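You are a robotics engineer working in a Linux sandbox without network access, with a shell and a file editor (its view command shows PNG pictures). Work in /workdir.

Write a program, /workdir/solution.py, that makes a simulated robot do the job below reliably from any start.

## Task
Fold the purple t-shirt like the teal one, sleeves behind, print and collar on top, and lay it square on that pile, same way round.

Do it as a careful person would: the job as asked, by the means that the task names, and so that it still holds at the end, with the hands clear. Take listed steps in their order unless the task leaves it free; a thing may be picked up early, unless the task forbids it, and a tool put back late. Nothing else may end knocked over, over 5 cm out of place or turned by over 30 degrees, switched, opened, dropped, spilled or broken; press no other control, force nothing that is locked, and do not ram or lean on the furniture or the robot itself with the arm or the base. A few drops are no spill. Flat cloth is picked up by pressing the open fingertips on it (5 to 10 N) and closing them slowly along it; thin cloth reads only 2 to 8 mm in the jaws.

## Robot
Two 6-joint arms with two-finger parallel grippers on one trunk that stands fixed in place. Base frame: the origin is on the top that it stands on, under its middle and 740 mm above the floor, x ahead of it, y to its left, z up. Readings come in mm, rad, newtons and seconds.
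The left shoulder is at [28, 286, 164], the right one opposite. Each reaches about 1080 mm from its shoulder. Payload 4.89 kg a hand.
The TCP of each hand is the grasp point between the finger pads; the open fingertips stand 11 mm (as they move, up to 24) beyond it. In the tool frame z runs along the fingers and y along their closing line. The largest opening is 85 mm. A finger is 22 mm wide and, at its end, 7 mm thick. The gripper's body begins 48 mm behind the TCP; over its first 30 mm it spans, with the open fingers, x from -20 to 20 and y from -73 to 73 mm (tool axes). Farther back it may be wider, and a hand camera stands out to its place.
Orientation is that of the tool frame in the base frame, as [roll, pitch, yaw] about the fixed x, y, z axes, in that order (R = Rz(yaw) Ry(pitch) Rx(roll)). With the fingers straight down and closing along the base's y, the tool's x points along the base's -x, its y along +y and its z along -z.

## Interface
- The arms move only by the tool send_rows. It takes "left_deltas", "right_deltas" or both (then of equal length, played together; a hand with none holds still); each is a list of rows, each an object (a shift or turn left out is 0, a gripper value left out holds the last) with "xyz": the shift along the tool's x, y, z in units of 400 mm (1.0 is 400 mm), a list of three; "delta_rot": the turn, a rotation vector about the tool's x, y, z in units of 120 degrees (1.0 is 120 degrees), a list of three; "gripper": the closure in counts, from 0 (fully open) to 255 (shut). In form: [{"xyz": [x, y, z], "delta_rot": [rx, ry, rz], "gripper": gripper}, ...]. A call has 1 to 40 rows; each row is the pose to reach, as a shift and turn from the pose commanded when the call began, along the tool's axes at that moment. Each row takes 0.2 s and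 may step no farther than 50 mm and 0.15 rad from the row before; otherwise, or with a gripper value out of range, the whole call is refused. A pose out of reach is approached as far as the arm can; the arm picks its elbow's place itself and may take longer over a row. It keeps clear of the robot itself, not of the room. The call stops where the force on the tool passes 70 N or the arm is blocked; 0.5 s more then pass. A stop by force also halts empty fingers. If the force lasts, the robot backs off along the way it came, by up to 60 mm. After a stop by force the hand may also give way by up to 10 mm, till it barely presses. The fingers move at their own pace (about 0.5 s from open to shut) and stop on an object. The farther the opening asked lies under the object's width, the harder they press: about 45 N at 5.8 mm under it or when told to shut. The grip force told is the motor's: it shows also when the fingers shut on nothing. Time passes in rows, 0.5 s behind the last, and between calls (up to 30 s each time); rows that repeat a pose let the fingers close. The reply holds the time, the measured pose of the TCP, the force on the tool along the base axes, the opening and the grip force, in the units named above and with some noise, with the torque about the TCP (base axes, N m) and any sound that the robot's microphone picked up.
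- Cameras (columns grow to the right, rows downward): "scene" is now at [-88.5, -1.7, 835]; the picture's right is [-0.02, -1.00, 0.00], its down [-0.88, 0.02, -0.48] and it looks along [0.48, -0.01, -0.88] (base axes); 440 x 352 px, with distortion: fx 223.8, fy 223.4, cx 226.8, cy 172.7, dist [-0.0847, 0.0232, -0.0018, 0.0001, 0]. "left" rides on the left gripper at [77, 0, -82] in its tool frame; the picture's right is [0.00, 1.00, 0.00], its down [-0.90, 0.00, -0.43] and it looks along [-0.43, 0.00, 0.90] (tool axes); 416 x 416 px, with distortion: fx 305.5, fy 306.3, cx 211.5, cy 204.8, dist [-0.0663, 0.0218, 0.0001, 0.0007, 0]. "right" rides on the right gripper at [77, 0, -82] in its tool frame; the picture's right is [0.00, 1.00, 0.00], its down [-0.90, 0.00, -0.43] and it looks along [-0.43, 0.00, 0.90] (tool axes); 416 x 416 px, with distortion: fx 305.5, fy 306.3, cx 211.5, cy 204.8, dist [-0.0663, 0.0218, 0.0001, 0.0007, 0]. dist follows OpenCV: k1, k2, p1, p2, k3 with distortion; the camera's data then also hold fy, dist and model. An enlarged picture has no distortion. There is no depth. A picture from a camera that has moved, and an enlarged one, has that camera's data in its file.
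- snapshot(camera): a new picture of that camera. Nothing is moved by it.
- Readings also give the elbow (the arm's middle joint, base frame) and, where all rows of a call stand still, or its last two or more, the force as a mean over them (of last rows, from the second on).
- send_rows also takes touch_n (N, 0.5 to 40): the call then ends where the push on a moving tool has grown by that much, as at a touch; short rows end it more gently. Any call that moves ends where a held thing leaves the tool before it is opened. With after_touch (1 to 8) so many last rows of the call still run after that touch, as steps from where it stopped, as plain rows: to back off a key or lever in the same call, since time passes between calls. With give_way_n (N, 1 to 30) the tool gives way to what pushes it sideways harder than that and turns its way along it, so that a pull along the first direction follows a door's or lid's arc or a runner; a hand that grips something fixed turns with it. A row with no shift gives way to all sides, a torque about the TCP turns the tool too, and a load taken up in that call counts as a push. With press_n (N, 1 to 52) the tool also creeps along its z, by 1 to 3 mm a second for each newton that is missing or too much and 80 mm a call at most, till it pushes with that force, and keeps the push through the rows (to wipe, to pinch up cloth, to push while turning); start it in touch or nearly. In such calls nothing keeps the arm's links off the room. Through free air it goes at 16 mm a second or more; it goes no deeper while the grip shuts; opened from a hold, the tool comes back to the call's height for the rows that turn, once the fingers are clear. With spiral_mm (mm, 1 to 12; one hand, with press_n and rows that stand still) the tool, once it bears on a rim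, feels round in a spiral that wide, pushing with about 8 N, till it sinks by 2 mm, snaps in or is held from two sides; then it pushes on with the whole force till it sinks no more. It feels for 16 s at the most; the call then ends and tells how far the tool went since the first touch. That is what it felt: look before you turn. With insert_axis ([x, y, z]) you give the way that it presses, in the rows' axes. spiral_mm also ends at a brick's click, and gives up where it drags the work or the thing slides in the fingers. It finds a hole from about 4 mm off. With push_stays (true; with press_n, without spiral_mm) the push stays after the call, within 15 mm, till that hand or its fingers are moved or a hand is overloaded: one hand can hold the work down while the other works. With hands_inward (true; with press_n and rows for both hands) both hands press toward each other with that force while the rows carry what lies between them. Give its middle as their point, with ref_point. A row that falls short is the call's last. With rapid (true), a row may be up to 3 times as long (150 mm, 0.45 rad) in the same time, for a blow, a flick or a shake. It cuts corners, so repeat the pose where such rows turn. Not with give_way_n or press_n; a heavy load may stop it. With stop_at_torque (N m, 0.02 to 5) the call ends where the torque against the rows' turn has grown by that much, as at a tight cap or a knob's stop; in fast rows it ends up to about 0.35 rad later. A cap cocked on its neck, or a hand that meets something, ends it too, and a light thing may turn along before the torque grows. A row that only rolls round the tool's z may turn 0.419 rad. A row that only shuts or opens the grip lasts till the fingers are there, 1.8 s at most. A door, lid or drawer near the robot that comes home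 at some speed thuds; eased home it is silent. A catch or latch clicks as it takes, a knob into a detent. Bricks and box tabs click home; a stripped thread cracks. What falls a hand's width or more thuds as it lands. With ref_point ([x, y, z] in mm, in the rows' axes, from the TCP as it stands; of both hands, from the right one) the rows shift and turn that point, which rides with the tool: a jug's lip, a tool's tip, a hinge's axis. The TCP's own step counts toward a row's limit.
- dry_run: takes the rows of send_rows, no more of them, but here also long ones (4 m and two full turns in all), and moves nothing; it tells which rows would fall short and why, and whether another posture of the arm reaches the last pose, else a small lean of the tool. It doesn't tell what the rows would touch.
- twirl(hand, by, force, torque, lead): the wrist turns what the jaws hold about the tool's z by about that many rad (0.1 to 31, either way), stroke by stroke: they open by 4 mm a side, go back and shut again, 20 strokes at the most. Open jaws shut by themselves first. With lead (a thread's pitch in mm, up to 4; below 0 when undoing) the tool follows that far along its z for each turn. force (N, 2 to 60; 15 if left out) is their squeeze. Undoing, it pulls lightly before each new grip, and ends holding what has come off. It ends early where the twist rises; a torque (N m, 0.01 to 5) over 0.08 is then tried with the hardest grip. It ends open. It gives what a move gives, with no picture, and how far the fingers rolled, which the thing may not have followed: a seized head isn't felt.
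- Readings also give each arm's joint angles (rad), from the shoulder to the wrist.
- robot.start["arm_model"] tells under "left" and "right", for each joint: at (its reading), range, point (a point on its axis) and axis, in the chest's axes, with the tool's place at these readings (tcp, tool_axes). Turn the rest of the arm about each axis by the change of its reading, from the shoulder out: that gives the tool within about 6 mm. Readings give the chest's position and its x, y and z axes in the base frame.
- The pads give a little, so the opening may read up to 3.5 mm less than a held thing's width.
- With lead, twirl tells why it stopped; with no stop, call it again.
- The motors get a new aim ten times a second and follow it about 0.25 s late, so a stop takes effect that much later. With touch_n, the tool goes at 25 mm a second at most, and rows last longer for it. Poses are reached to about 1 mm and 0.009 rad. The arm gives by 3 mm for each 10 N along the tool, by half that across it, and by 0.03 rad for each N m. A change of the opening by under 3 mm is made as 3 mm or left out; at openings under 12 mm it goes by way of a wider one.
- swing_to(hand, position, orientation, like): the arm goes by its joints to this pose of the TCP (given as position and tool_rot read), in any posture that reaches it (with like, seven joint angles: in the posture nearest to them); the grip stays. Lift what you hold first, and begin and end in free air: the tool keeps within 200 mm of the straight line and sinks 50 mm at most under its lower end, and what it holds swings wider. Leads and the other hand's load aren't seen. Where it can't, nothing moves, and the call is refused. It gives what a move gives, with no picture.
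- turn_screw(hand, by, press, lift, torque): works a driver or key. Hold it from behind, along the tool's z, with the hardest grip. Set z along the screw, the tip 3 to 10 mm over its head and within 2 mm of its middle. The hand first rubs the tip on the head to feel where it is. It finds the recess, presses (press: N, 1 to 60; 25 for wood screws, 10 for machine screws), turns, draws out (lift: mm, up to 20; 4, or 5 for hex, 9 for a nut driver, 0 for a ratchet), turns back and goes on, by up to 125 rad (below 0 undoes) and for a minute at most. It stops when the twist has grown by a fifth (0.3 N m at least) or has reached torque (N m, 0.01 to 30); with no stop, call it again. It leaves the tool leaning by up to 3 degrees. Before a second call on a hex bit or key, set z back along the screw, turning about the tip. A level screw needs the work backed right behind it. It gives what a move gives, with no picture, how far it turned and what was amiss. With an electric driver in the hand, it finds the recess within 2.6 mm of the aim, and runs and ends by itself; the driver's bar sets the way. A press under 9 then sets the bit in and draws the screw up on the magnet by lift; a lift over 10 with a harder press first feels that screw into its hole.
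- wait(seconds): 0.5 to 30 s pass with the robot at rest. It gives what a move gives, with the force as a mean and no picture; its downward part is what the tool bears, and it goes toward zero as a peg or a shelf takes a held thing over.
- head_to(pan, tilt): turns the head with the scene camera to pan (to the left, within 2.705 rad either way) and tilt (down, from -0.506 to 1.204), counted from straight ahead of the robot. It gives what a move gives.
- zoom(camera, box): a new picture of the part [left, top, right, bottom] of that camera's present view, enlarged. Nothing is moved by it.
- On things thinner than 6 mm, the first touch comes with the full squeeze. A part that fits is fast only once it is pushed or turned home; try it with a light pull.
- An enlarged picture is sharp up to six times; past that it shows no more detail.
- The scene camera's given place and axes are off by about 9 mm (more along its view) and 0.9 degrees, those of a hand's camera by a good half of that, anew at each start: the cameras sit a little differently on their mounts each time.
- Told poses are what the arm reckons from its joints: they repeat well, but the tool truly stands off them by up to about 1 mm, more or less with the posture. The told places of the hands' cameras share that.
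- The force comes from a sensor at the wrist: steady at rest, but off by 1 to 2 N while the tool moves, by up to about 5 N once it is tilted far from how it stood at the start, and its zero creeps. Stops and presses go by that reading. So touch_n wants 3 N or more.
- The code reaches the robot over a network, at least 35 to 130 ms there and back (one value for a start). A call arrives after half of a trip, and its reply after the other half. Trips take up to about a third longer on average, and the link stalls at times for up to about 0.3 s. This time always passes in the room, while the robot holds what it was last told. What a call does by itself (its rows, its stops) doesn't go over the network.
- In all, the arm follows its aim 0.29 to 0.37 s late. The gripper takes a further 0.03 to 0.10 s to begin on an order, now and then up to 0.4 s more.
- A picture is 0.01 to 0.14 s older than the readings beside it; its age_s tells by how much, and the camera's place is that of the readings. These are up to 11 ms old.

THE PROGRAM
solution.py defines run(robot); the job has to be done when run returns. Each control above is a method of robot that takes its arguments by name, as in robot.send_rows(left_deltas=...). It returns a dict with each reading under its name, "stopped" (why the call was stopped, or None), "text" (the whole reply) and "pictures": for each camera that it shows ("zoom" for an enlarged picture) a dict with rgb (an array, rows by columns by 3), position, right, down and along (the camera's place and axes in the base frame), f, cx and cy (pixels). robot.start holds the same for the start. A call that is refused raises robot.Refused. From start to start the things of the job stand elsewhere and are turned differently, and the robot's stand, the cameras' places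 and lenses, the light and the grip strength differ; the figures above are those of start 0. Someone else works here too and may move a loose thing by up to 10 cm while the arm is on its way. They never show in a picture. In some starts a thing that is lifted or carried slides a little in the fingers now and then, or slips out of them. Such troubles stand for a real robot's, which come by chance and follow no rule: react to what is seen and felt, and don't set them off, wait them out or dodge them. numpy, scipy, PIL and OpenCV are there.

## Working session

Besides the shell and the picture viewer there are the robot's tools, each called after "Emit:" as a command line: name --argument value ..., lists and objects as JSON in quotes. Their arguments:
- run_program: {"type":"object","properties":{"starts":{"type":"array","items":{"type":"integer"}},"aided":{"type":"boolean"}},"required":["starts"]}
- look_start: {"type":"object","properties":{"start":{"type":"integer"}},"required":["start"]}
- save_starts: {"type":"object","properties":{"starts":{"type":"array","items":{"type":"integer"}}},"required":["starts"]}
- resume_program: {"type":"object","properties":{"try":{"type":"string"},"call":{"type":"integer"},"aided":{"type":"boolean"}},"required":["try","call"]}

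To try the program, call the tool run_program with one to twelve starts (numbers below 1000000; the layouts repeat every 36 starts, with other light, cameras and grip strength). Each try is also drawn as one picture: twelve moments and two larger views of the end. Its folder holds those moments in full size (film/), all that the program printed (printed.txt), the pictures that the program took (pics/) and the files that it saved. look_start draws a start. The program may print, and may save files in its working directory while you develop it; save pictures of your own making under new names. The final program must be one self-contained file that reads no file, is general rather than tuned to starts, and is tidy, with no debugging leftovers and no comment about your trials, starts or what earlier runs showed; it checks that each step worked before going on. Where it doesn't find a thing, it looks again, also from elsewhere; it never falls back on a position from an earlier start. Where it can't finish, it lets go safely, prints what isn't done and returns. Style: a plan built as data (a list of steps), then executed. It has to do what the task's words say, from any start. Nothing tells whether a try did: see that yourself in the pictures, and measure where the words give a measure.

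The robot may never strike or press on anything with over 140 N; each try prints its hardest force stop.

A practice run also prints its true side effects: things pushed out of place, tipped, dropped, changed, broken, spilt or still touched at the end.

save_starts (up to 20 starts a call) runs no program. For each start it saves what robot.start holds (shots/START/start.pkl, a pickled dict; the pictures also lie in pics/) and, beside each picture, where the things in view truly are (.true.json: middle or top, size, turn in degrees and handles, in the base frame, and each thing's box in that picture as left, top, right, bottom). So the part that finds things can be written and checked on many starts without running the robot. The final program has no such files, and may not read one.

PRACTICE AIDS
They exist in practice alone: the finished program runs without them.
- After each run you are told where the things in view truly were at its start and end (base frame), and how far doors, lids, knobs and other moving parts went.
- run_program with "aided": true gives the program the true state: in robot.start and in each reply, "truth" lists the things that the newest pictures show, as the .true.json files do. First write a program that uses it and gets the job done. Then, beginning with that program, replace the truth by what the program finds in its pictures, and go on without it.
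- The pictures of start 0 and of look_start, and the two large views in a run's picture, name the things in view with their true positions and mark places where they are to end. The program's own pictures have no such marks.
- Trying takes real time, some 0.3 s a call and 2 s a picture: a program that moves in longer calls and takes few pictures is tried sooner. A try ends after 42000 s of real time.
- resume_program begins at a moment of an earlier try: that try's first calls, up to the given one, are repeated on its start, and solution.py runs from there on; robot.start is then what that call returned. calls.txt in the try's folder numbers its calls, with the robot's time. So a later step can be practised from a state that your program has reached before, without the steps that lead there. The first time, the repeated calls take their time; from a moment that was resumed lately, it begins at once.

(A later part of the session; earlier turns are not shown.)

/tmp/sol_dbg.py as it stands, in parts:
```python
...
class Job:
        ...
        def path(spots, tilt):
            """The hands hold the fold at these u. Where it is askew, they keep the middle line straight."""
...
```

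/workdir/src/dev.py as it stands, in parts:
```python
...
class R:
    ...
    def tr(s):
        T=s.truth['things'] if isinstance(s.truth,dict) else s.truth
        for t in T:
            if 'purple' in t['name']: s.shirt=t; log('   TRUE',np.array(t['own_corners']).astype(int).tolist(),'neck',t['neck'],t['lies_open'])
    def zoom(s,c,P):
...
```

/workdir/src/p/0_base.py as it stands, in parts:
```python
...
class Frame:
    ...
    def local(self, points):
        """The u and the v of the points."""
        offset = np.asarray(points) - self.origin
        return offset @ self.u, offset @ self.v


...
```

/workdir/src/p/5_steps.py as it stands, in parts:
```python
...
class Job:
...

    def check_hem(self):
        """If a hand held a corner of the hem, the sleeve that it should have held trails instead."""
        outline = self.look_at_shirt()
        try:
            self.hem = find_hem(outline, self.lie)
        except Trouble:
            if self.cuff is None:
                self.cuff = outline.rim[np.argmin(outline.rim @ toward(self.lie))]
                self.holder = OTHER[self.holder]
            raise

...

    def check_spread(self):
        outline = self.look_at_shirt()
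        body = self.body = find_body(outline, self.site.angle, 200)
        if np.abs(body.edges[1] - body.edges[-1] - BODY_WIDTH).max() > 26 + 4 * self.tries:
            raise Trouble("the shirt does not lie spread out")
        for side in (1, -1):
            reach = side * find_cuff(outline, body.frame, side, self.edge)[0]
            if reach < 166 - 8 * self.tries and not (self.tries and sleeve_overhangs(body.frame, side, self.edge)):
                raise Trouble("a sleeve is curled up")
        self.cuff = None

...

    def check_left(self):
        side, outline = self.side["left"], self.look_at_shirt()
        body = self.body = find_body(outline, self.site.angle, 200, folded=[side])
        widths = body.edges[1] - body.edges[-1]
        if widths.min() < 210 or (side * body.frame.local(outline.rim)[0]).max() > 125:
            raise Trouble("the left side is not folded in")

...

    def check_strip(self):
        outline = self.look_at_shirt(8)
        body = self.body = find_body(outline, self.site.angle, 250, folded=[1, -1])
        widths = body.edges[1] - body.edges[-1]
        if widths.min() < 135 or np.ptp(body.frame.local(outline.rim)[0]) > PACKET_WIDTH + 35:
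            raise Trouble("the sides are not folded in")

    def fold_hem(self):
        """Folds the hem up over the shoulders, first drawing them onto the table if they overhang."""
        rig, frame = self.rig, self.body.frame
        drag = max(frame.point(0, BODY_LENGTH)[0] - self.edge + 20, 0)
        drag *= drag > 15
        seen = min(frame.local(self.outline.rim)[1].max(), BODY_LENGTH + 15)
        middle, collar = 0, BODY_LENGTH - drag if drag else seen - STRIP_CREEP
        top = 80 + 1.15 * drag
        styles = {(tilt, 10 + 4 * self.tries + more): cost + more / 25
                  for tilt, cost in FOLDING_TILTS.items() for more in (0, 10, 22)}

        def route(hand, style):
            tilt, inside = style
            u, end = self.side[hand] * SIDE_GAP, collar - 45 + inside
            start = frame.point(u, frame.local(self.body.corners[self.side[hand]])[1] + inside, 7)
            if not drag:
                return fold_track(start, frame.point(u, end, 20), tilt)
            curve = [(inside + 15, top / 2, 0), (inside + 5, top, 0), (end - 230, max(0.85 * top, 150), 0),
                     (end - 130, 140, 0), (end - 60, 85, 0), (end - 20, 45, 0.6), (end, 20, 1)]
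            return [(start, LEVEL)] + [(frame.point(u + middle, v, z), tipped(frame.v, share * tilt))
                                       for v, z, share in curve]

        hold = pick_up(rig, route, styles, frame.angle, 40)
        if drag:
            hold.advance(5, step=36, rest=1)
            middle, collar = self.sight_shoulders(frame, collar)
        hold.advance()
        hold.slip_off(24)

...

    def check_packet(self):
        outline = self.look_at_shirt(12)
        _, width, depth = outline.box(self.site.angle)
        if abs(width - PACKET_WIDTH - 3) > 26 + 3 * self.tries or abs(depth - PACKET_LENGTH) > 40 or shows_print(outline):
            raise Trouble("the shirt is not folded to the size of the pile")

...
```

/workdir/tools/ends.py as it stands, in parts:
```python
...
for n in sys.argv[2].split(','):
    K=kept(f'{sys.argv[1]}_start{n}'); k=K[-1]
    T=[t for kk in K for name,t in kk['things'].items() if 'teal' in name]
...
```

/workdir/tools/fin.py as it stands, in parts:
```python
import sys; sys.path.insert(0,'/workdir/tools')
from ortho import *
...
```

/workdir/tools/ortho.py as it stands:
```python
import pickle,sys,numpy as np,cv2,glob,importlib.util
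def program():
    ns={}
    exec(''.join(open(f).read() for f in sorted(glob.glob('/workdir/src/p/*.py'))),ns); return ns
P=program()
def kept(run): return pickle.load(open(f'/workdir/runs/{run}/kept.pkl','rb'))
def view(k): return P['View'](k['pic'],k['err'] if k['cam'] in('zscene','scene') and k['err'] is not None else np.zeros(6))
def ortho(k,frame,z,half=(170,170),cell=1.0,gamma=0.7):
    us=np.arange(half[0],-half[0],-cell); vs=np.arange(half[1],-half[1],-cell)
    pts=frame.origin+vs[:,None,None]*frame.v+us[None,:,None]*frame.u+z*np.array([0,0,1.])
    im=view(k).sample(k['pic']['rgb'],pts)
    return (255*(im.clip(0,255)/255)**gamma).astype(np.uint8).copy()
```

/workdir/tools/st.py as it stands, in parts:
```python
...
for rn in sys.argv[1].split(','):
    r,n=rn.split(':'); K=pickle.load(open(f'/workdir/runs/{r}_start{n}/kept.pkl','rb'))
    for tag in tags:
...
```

Emit:
run_program --starts '[108,112,117,129,110,115,120,121,123,137,140,114]' --aided true

```text
start 108: the program ran to its end; ended at 664 s after 394 calls; force stops 0; side effects: none; picture: runs/029_start108/film.png
truly, at the start (base frame, mm): purple t-shirt middle [348.0, -59.0, 24.0], its own corners (two of the hem, then the upper outer ends) [[372.0, -40.0, 1.0], [347.0, -38.0, 1.0], [313.0, -101.0, 1.0], [328.0, 21.0, 7.0]], the middle of its top edge [373.0, -114.0, 10.0], 23% lying open
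truly, at the end (base frame, mm): purple t-shirt middle [277.0, 258.0, 57.0], its own corners (two of the hem, then the upper outer ends) [[179.0, 204.0, 50.0], [245.0, 329.0, 53.0], [220.0, 261.0, 44.0], [275.0, 291.0, 47.0]], the middle of its top edge [136.0, 265.0, 43.0], 31% lying open
Could not see it lie square, print up: forced.
Could not see the hem lie flat: the hem does not lie flat.
Could not see the hem lie flat: the hem does not lie flat.
Could not see it lie face down: the shirt lies face up, so the hands have to swap sleeves.
The purple t-shirt lies folded on the pile.

start 112: the program ran to its end; ended at 554 s after 313 calls; force stops 0; side effects: none; picture: runs/029_start112/film.png
truly, at the start (base frame, mm): purple t-shirt middle [370.0, -100.0, 24.0], its own corners (two of the hem, then the upper outer ends) [[397.0, -85.0, 1.0], [373.0, -79.0, 1.0], [329.0, -134.0, 1.0], [365.0, -17.0, 7.0]], the middle of its top edge [386.0, -158.0, 10.0], 24% lying open; folded teal t-shirt middle [259.0, 283.0, 31.0], turned 76.0 degrees; folded yellow t-shirt middle [261.0, 281.0, 10.0], turned 73.0 degrees
truly, at the end (base frame, mm): purple t-shirt middle [277.0, 282.0, 58.0], its own corners (two of the hem, then the upper outer ends) [[176.0, 254.0, 43.0], [229.0, 337.0, 45.0], [214.0, 286.0, 51.0], [274.0, 326.0, 54.0]], the middle of its top edge [153.0, 302.0, 44.0], 28% lying open
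Could not see it lie square, print up: forced.
Could not see the hem lie flat: the shirt has no straight end.
Could not see it lie face down: the shirt lies face up, so the hands have to swap sleeves.
The purple t-shirt lies folded on the pile.

start 117: the program ran to its end; ended at 725 s after 408 calls; force stops 0; side effects: purple tee is still touched; picture: runs/029_start117/film.png
truly, at the start (base frame, mm): purple t-shirt middle [410.0, -144.0, 24.0], its own corners (two of the hem, then the upper outer ends) [[438.0, -132.0, 1.0], [414.0, -124.0, 1.0], [365.0, -175.0, 1.0], [412.0, -61.0, 7.0]], the middle of its top edge [420.0, -204.0, 10.0], 23% lying open; folded teal t-shirt middle [240.0, 256.0, 31.0], turned 79.0 degrees; folded yellow t-shirt middle [242.0, 257.0, 10.0], turned 77.0 degrees
truly, at the end (base frame, mm): purple t-shirt middle [295.0, -64.0, 9.0], its own corners (two of the hem, then the upper outer ends) [[70.0, -72.0, 18.0], [99.0, -24.0, 12.0], [366.0, -64.0, 28.0], [394.0, -38.0, 32.0]], the middle of its top edge [498.0, -82.0, 2.0], 49% lying open; folded yellow t-shirt middle [242.0, 257.0, 10.0], turned 77.0 degrees; folded teal t-shirt middle [240.0, 256.0, 31.0], turned 79.0 degrees
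Could not see it lie square, print up: forced.
Could not see the hem lie flat: the hem does not lie flat.
Could not see the hem lie flat: the hem does not lie flat.
Could not see the hem lie flat: the hem does not lie flat.
Could not see the hem lie flat: the hem does not lie flat.
Cap('time cap')

start 129: the program ran to its end; ended at 723 s after 427 calls; force stops 0; side effects: none; picture: runs/029_start129/film.png
truly, at the start (base frame, mm): purple t-shirt middle [131.0, 156.0, 24.0], its own corners (two of the hem, then the upper outer ends) [[106.0, 139.0, 1.0], [131.0, 136.0, 1.0], [167.0, 196.0, 1.0], [146.0, 75.0, 7.0]], the middle of its top edge [108.0, 213.0, 10.0], 24% lying open; folded teal t-shirt middle [250.0, -231.0, 31.0], turned -107.0 degrees; folded yellow t-shirt middle [248.0, -227.0, 10.0], turned -110.0 degrees
truly, at the end (base frame, mm): purple t-shirt middle [598.0, 106.0, 5.0], its own corners (two of the hem, then the upper outer ends) [[585.0, -105.0, 10.0], [636.0, -96.0, 17.0], [448.0, 168.0, 1.0], [452.0, 170.0, 22.0]], the middle of its top edge [652.0, 314.0, 1.0], 41% lying open
Could not see it lie square, print up: forced.
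Could not hang the shirt from one hand: the cloth slipped out of the left hand.
Could not see the hem lie flat: the hem does not lie flat.
Could not see the hem lie flat: the hem does not lie flat.
Could not see the hem lie flat: the hem does not lie flat.
Could not see the hem lie flat: the hem does not lie flat.
Cap('time cap')

start 110: the program ran to its end; ended at 180 s after 109 calls; force stops 0; side effects: none; picture: runs/029_start110/film.png
truly, at the start (base frame, mm): purple t-shirt middle [257.0, -36.0, 24.0], its own corners (two of the hem, then the upper outer ends) [[288.0, -38.0, 1.0], [270.0, -20.0, 1.0], [203.0, -45.0, 1.0], [295.0, 37.0, 7.0]], the middle of its top edge [240.0, -95.0, 10.0], 23% lying open
truly, at the end (base frame, mm): purple t-shirt middle [145.0, 222.0, 58.0], its own corners (two of the hem, then the upper outer ends) [[91.0, 167.0, 43.0], [79.0, 239.0, 44.0], [103.0, 187.0, 63.0], [88.0, 247.0, 54.0]], the middle of its top edge [11.0, 190.0, 43.0], 28% lying open
The purple t-shirt lies folded on the pile.

start 115: the program ran to its end; ended at 417 s after 271 calls; force stops 0; side effects: none; picture: runs/029_start115/film.png
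truly, at the start (base frame, mm): purple t-shirt middle [233.0, -93.0, 24.0], its own corners (two of the hem, then the upper outer ends) [[260.0, -79.0, 1.0], [236.0, -72.0, 1.0], [190.0, -126.0, 1.0], [231.0, -10.0, 7.0]], the middle of its top edge [246.0, -152.0, 10.0], 23% lying open; folded teal t-shirt middle [202.0, 119.0, 31.0], turned 83.0 degrees; folded yellow t-shirt middle [204.0, 122.0, 10.0], turned 80.0 degrees
truly, at the end (base frame, mm): purple t-shirt middle [227.0, 114.0, 57.0], its own corners (two of the hem, then the upper outer ends) [[153.0, 87.0, 46.0], [166.0, 219.0, 54.0], [171.0, 86.0, 70.0], [184.0, 132.0, 47.0]], the middle of its top edge [96.0, 130.0, 43.0], 29% lying open
Could not see it lie spread: the shirt does not lie spread out.
Could not see the hem lie flat: the hem does not lie flat.
Could not see the hem lie flat: the hem does not lie flat.
The purple t-shirt lies folded on the pile.

start 120: the program ran to its end; ended at 211 s after 137 calls; force stops 0; side effects: none; picture: runs/029_start120/film.png
truly, at the start (base frame, mm): purple t-shirt middle [270.0, -157.0, 24.0], its own corners (two of the hem, then the upper outer ends) [[299.0, -148.0, 1.0], [276.0, -137.0, 1.0], [222.0, -182.0, 1.0], [282.0, -75.0, 7.0]], the middle of its top edge [272.0, -217.0, 10.0], 23% lying open
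truly, at the end (base frame, mm): purple t-shirt middle [223.0, 216.0, 58.0], its own corners (two of the hem, then the upper outer ends) [[124.0, 165.0, 47.0], [155.0, 263.0, 53.0], [162.0, 235.0, 73.0], [224.0, 245.0, 54.0]], the middle of its top edge [112.0, 263.0, 43.0], 29% lying open
Could not see it lie spread: a sleeve is curled up.
The purple t-shirt lies folded on the pile.

start 121: the program ran to its end; ended at 200 s after 115 calls; force stops 0; side effects: none; picture: runs/029_start121/film.png
truly, at the start (base frame, mm): purple t-shirt middle [236.0, -50.0, 24.0], its own corners (two of the hem, then the upper outer ends) [[262.0, -34.0, 1.0], [237.0, -29.0, 1.0], [197.0, -88.0, 1.0], [225.0, 32.0, 7.0]], the middle of its top edge [256.0, -107.0, 10.0], 23% lying open
truly, at the end (base frame, mm): purple t-shirt middle [210.0, 220.0, 57.0], its own corners (two of the hem, then the upper outer ends) [[142.0, 179.0, 44.0], [122.0, 256.0, 49.0], [160.0, 195.0, 61.0], [139.0, 244.0, 54.0]], the middle of its top edge [83.0, 222.0, 43.0], 29% lying open
The purple t-shirt lies folded on the pile.

start 123: the program ran to its end; ended at 687 s after 459 calls; force stops 0; side effects: none; picture: runs/029_start123/film.png
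truly, at the start (base frame, mm): purple t-shirt middle [229.0, -34.0, 24.0], its own corners (two of the hem, then the upper outer ends) [[259.0, -28.0, 1.0], [237.0, -15.0, 1.0], [179.0, -56.0, 1.0], [248.0, 46.0, 7.0]], the middle of its top edge [227.0, -95.0, 10.0], 23% lying open; folded teal t-shirt middle [210.0, 234.0, 31.0], turned 87.0 degrees; folded yellow t-shirt middle [212.0, 234.0, 10.0], turned 84.0 degrees
truly, at the end (base frame, mm): purple t-shirt middle [234.0, 230.0, 57.0], its own corners (two of the hem, then the upper outer ends) [[97.0, 179.0, 56.0], [125.0, 284.0, 63.0], [209.0, 245.0, 67.0], [205.0, 256.0, 61.0]], the middle of its top edge [142.0, 232.0, 55.0], 26% lying open
Could not see it lie spread: a sleeve is curled up.
Could not see it lie spread: a sleeve is curled up.
Could not see it lie square, print up: the shirt does not lie square on the pile.
Could not see the hem lie flat: the hem does not lie flat.
Could not see the hem lie flat: the hem does not lie flat.
The purple t-shirt lies folded on the pile.

start 137: the program ran to its end; ended at 612 s after 362 calls; force stops 0; side effects: none; picture: runs/029_start137/film.png
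truly, at the start (base frame, mm): purple t-shirt middle [156.0, -90.0, 24.0], its own corners (two of the hem, then the upper outer ends) [[185.0, -80.0, 1.0], [162.0, -70.0, 1.0], [110.0, -118.0, 1.0], [164.0, -8.0, 7.0]], the middle of its top edge [162.0, -151.0, 10.0], 23% lying open; folded teal t-shirt middle [241.0, 245.0, 31.0], turned 91.0 degrees; folded yellow t-shirt middle [243.0, 242.0, 10.0], turned 89.0 degrees
truly, at the end (base frame, mm): purple t-shirt middle [264.0, 252.0, 58.0], its own corners (two of the hem, then the upper outer ends) [[163.0, 217.0, 52.0], [173.0, 300.0, 49.0], [207.0, 239.0, 59.0], [320.0, 262.0, 48.0]], the middle of its top edge [139.0, 249.0, 47.0], 25% lying open
Could not see it lie spread: a sleeve is curled up.
Could not see the hem lie flat: the hem does not lie flat.
Could not see the hem lie flat: the hem does not lie flat.
Could not see the hem lie flat: the hem does not lie flat.
Could not take it by both sleeves: the free hand did not get the lowest corner.
The purple t-shirt lies folded on the pile.

start 140: the program ran to its end; ended at 724 s after 454 calls; force stops 0; side effects: purple tee is still touched; picture: runs/029_start140/film.png
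truly, at the start (base frame, mm): purple t-shirt middle [179.0, -66.0, 24.0], its own corners (two of the hem, then the upper outer ends) [[206.0, -53.0, 1.0], [182.0, -46.0, 1.0], [136.0, -99.0, 1.0], [178.0, 16.0, 7.0]], the middle of its top edge [191.0, -126.0, 10.0], 23% lying open
truly, at the end (base frame, mm): purple t-shirt middle [224.0, -59.0, 382.0], its own corners (two of the hem, then the upper outer ends) [[235.0, -57.0, 324.0], [158.0, -107.0, 182.0], [235.0, -20.0, 175.0], [282.0, -67.0, 579.0]], the middle of its top edge [276.0, -89.0, 385.0], 12% lying open; folded teal t-shirt middle [37.0, 217.0, 31.0], turned 94.0 degrees; folded yellow t-shirt middle [37.0, 212.0, 10.0], turned 91.0 degrees
Could not see the hem lie flat: the hem does not lie flat.
Could not see the hem lie flat: the hem does not lie flat.
Could not see the hem lie flat: the hem does not lie flat.
Could not see the hem lie flat: the hem does not lie flat.
Could not see the hem lie flat: the hem does not lie flat.
Could not see the hem lie flat: the hem does not lie flat.
Could not see the hem lie flat: the hem does not lie flat.
Could not see the hem lie flat: the hem does not lie flat.
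Cap('time cap')

start 114: the program ran to its end; ended at 190 s after 141 calls; force stops 0; side effects: none; picture: runs/029_start114/film.png
truly, at the start (base frame, mm): purple t-shirt middle [305.0, -124.0, 24.0], its own corners (two of the hem, then the upper outer ends) [[335.0, -127.0, 1.0], [318.0, -108.0, 1.0], [251.0, -129.0, 1.0], [347.0, -53.0, 7.0]], the middle of its top edge [284.0, -181.0, 10.0], 24% lying open
truly, at the end (base frame, mm): purple t-shirt middle [230.0, 173.0, 57.0], its own corners (two of the hem, then the upper outer ends) [[139.0, 128.0, 43.0], [197.0, 262.0, 45.0], [235.0, 215.0, 49.0], [206.0, 203.0, 47.0]], the middle of its top edge [104.0, 225.0, 39.0], 30% lying open
The purple t-shirt lies folded on the pile.
```

```bash
cd /workdir; python3 tools/fin.py 029; python3 tools/packs.py 029 108,112,110,115,120,121,123,137,114 5; grep COLLAR runs/029*/log.txt
```

```text
029_start108  neck   22 |  205x 250 turn   2 fill 0.89 miss  17 out   2   5 print   11 top   14 |  203x 250 turn   4 fill 0.89 miss  18 out   3   6 print   10 top   13
029_start110  neck   -5 |  176x 241 turn   0 fill 0.84 miss  10 out   6   4 print    2 top   -0 |  174x 237 turn  -0 fill 0.85 miss  12 out   6   4 print    2 top   -0
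029_start112  neck    7 |  188x 238 turn  -0 fill 0.89 miss   8 out   3   3 print    8 top    7 |  194x 246 turn   2 fill 0.89 miss  15 out   3   6 print    7 top   10
029_start114  neck   -2 |  208x 251 turn   4 fill 0.87 miss  18 out   5   7 print   -4 top   -6 |  204x 250 turn   3 fill 0.87 miss  19 out   5   9 print   -8 top   -8
029_start115  neck   -0 |  199x 232 turn   0 fill 0.85 miss  14 out  13   8 print   12 top   12 |  202x 248 turn   2 fill 0.84 miss  17 out  10   6 print   11 top   10
029_start117  neck   -8 |  200x 237 turn  -3 fill 0.89 miss   9 out   4   6 print    4 top    4 |  205x 244 turn  -1 fill 0.88 miss  14 out   4   7 print    2 top   -0
029_start120  neck  -12 |  206x 234 turn   0 fill 0.86 miss  13 out   5   8 print  -13 top  -14 |  203x 237 turn  -1 fill 0.87 miss  11 out   3   5 print  -17 top  -19
029_start121  neck  -10 |  200x 236 turn  -2 fill 0.88 miss   8 out   4   6 print   -0 top   -2 |  204x 238 turn  -5 fill 0.84 miss  13 out   5   9 print   -4 top   -5
029_start123  neck    6 |  196x 235 turn  -4 fill 0.82 miss  12 out   8  10 print   -6 top   -6 |  191x 231 turn  -3 fill 0.83 miss  11 out   7  12 print   -5 top   -5
029_start129  neck  -14 |  202x 237 turn  -2 fill 0.89 miss  17 out   4   4 print  -14 top  -15 |  198x 227 turn   0 fill 0.89 miss  15 out   6   5 print  -14 top  -16
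029_start137  neck   -6 |  180x 225 turn  -2 fill 0.88 miss  11 out   3  10 print   15 top   13 |  182x 231 turn   1 fill 0.89 miss  12 out   3   7 print   15 top   12
108 u -94.0 80.0 v -110.0 neck [ 22. 118.] top 83.0 hem [[72, 62], [-65, 26]]
112 u -89.0 86.0 v -109.0 neck [  7. 107.] top 82.0 hem [[48, 74], [-45, 42]]
110 u -82.0 77.0 v -112.0 neck [ -5. 117.] top 85.0 hem [[39, 46], [-34, 38]]
115 u -89.0 88.0 v -114.0 neck [ -0. 105.] top 83.0 hem [[36, 43], [-97, 46]]
120 u -107.0 81.0 v -111.0 neck [-12. 104.] top 82.0 hem [[77, 61], [-26, 64]]
121 u -86.0 85.0 v -106.0 neck [-10. 115.] top 81.0 hem [[38, 60], [-40, 73]]
123 u -70.0 94.0 v -115.0 neck [ 6. 68.] top 85.0 hem [[61, 110], [-45, 88]]
137 u -78.0 81.0 v -110.0 neck [ -6. 102.] top 83.0 hem [[27, 78], [-56, 67]]
114 u -84.0 96.0 v -111.0 neck [ -2. 121.] top 81.0 hem [[76, 53], [-70, 47]]
runs/029_start110/log.txt:COLLAR 333 [-20. 339.] edge 450.0
runs/029_start115/log.txt:COLLAR 323 [-16. 334.] edge 450.0
runs/029_start120/log.txt:COLLAR 351 [ 13. 360.] edge 448.0
runs/029_start121/log.txt:COLLAR 349 [  6. 359.] edge 448.0
runs/029_start123/log.txt:COLLAR 308 [ -4. 303.] edge 400.0
runs/029_start123/log.txt:COLLAR 288 [ -7. 248.] edge 400.0
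runs/029_start137/log.txt:COLLAR 315 [ -9. 318.] edge 400.0
```

View /workdir/view/b.png

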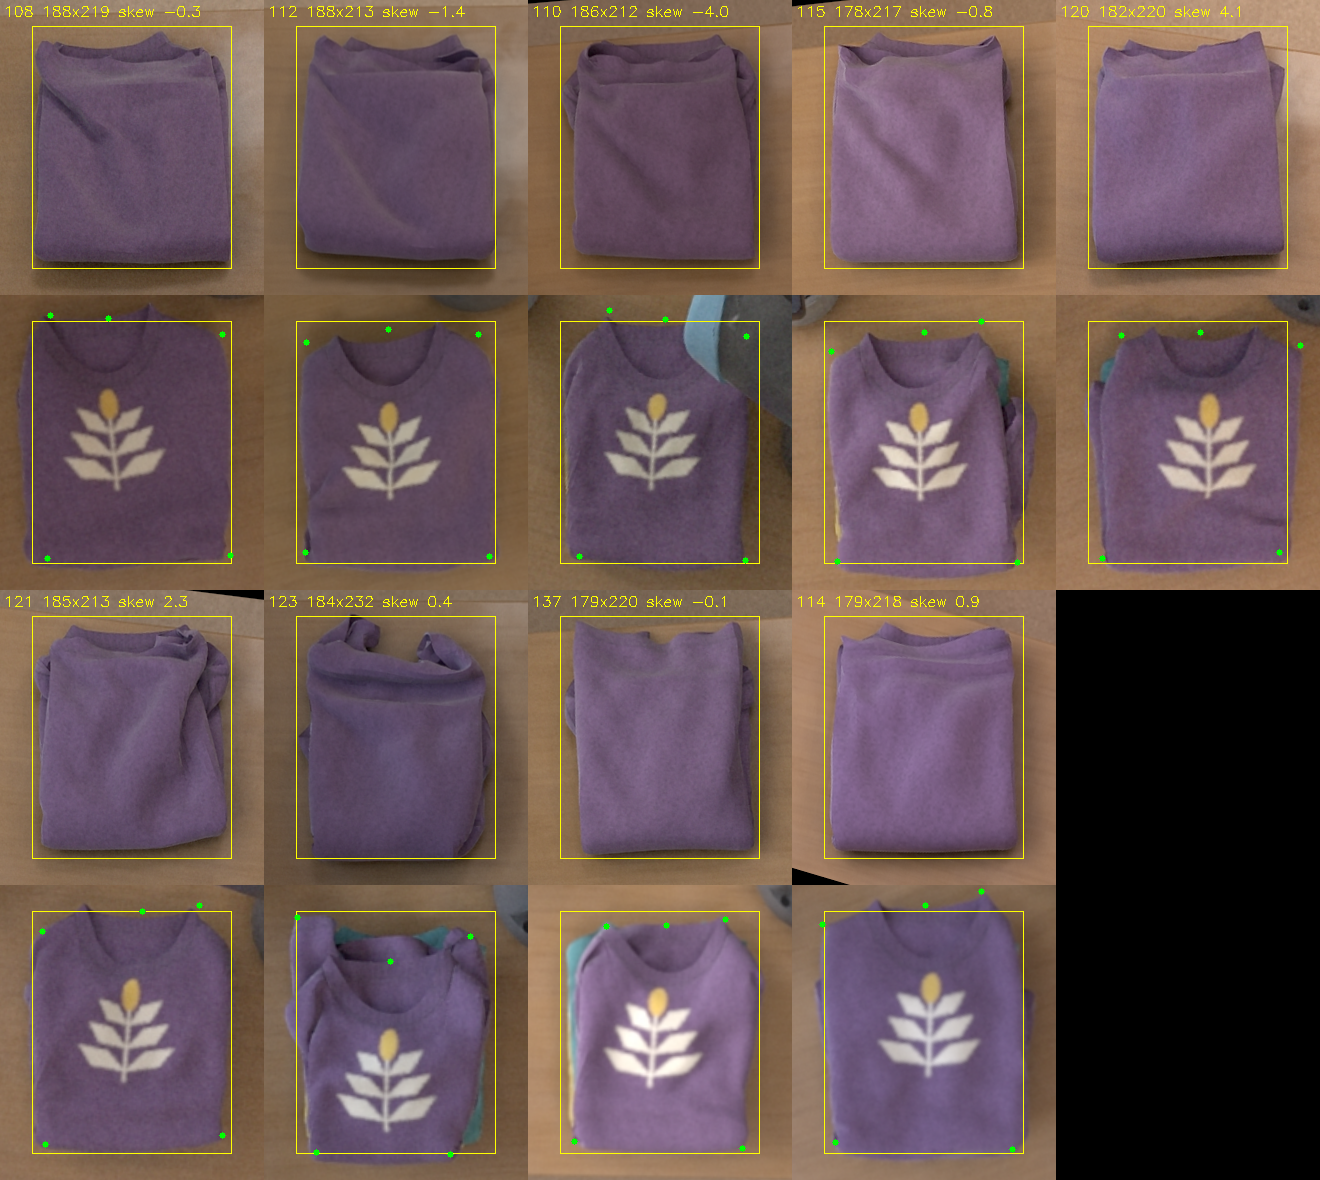

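```bash
cd /workdir; cat > tools/cyc.py <<'E'
import sys; sys.path.insert(0,'/workdir/tools')
from ortho import *
# each hang cycle: what was gripped (truth), and how the shirt lay afterwards
rows=[]
for n in sys.argv[2].split(','):
    K=kept(f'{sys.argv[1]}_start{n}'); I=[]
    for i,k in enumerate(K):
        if k['tag']=='check_hem' and (i+1==len(K) or K[i+1]['tag']!='check_hem' or K[i+1]['t']!=k['t']):
            F=P['Frame'](np.array([300.,0,0]),0); im=ortho(k,F,5,half=(350,260),cell=3.0); t=k['truth']
            for q,c in zip(t['own_corners']+[t['neck']],[(255,0,0)]*2+[(0,255,0)]*2+[(0,200,255)]):
                u,v=F.local(np.array(q)); cv2.circle(im,(int((350-u)/3),int((260-v)/3)),3,c,-1)
            cv2.putText(im,f"{n} t{k['t']:.0f}",(3,14),0,0.45,(255,255,0),1); I.append(im)
    I=I[int(sys.argv[3]):][:7]; rows.append(np.hstack(I+[I[0]*0]*(7-len(I))))
cv2.imwrite('/workdir/view/b.png',np.vstack(rows)[...,::-1])
E
python3 tools/cyc.py 029 108,112,117,129,115,123,137,140 0
```

```text
(no output)
```

View /workdir/view/b.png

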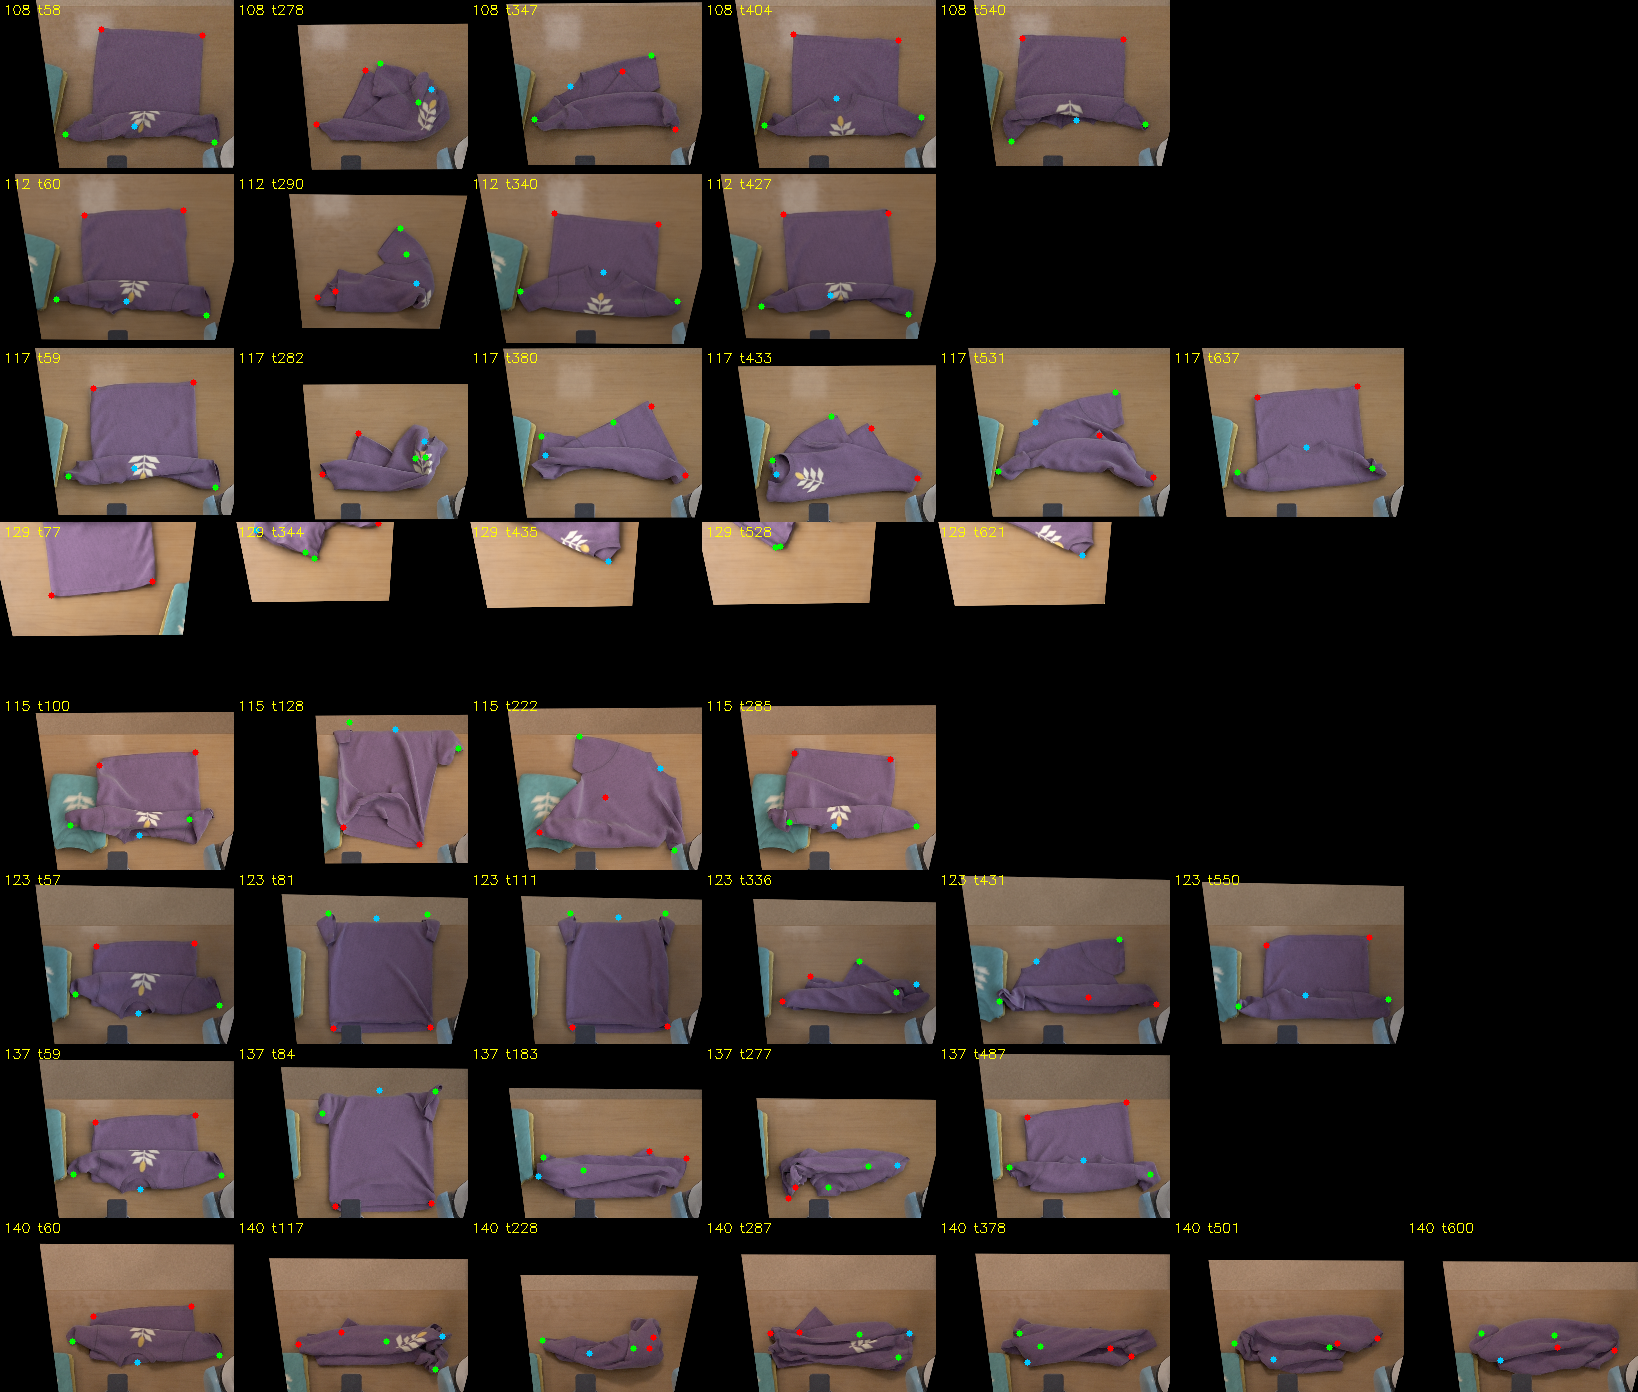

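```bash
cd /workdir; cat > tools/all.py <<'E'
import sys; sys.path.insert(0,'/workdir/tools')
from ortho import *
# all.py RUN:N:t0:t1,... : last picture of each stage between two times, from above
rows=[]
for a in sys.argv[1].split(','):
    r,n,t0,t1=a.split(':'); K=[k for k in kept(f'{r}_start{n}') if float(t0)<=k['t']<=float(t1)]; I=[]
    for tag in ('check_spread','check_left','check_strip','fold_hem','check_packet','top'):
        L=[k for k in K if k['tag']==tag]
        if not L: I.append(np.zeros((260,270,3),np.uint8)); continue
        k=L[-1]; t=k['truth']
        F=P['Frame'](np.array([280.,-70,0]),0); c=2.0
        if tag=='top': F=P['Frame'](np.array(t['centre']),0); c=1.2
        im=ortho(k,F,57 if tag=='top' else 5,half=(135*c,130*c),cell=c)[:260,:270].copy()
        for q,col in zip(t['own_corners']+[t['neck']],[(255,0,0)]*2+[(0,255,0)]*2+[(0,200,255)]):
            u,v=F.local(np.array(q)); cv2.circle(im,(int(135-u/c),int(130-v/c)),2,col,-1)
        cv2.putText(im,f"{n} t{k['t']:.0f} {tag}",(3,14),0,0.45,(255,255,0),1); I.append(im)
    rows.append(np.hstack(I))
cv2.imwrite('/workdir/view/b.png',np.vstack(rows)[...,::-1])
E
python3 tools/all.py 029:123:0:270,029:123:300:700,029:137:400:700,029:115:250:500,029:120:0:300; grep -E "WAYS|COLLAR|!!|site" runs/029_start123/log.txt | cut -c1-200
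```

```text
site 400.0 [210. 231.   0.] 3.12 [ 72. -96.   0.] 0.0
WAYS [('r', None, [-1.0, 0.2], [0.0, 0.0], np.float64(-0.2))]
WAYS [('l', 0.0, [-0.0, 1.0], [0.0, 0.0], np.float64(-0.7)), ('r', 0.0, [0.0, -1.0], [0.0, 0.0], np.float64(-0.4))]
site 400.0 [210. 232.   0.] 3.12 [ 72. -96.   0.] 0.0
!! check_spread Trouble('a sleeve is curled up')
WAYS [('l', 0.0, [-0.0, 1.0], [0.0, -0.13], np.float64(-0.3)), ('r', 0.0, [0.0, -1.0], [0.01, -0.26], np.float64(0.3))]
site 400.0 [210. 232.   0.] 3.12 [ 72. -96.   0.] 0.0
!! check_spread Trouble('a sleeve is curled up')
WAYS [('l', 0.0, [-0.0, 1.0], [0.01, -0.26], np.float64(0.2)), ('r', 0.0, [0.0, -1.0], [0.01, -0.26], np.float64(0.3))]
site 400.0 [211. 231.   0.] 3.12 [ 72. -96.   0.] 0.0
WAYS [('l', (0.5, 15), [-1.0, 0.1], [-0.13, 0.01], np.float64(0.4)), ('r', (0.5, 15), [-1.0, 0.1], [0.0, 0.0], np.float64(-0.4))]
WAYS [('l', (0.5, 15), [-1.0, 0.0], [0.0, 0.0], np.float64(-0.3)), ('r', (0.5, 15), [0.9, -0.0], [-0.38, 0.01], np.float64(3.0))]
WAYS [('l', (0.5, 32), [-0.0, 1.0], [0.0, 0.0], np.float64(0.1)), ('r', (0.5, 10), [0.0, -1.0], [0.0, 0.0], np.float64(-0.8))]
COLLAR 308 [ -4. 303.] edge 400.0
WAYS [('l', (66, 0.9, 0.6, 0.6), [0.1, 1.0], [0.0, 0.0], np.float64(1.2)), ('r', (66, 0.45, 0.9, 0.6), [-0.1, -1.0], [0.0, 0.0], np.float64(0.0))]
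!! check_pile Trouble('the shirt does not lie square on the pile')
WAYS [('r', None, [-1.0, -0.2], [0.0, 0.0], np.float64(-0.4))]
!! check_hem Trouble('the hem does not lie flat')
WAYS [('l', None, [-0.8, 0.5], [0.0, 0.0], np.float64(-0.6))]
!! check_hem Trouble('the hem does not lie flat')
WAYS [('r', None, [-1.0, -0.1], [0.0, 0.0], np.float64(-0.7))]
WAYS [('l', 0.0, [-0.1, 1.0], [0.0, 0.0], np.float64(-0.7)), ('r', 0.0, [0.1, -1.0], [0.0, 0.0], np.float64(-0.4))]
site 400.0 [210. 231.   0.] 3.12 [ 72. -96.   0.] 0.0
WAYS [('l', (0.25, 15), [-1.0, -0.0], [0.0, 0.0], np.float64(0.4)), ('r', (0.5, 15), [-1.0, -0.0], [0.0, 0.0], np.float64(-0.4))]
WAYS [('l', (0.5, 15), [-1.0, -0.0], [0.0, 0.0], np.float64(-0.3)), ('r', (0.5, 15), [0.9, 0.0], [-0.38, -0.01], np.float64(1.8))]
WAYS [('l', (0.5, 10), [-0.0, 1.0], [0.0, 0.0], np.float64(-0.8)), ('r', (0.5, 10), [0.0, -1.0], [0.0, 0.0], np.float64(-0.8))]
COLLAR 288 [ -7. 248.] edge 400.0
WAYS [('l', (66, 0.9, 0.6, 0.6), [0.0, 1.0], [0.0, 0.0], np.float64(1.2)), ('r', (66, 0.45, 0.9, 0.6), [-0.0, -1.0], [0.0, 0.0], np.float64(0.0))]
```

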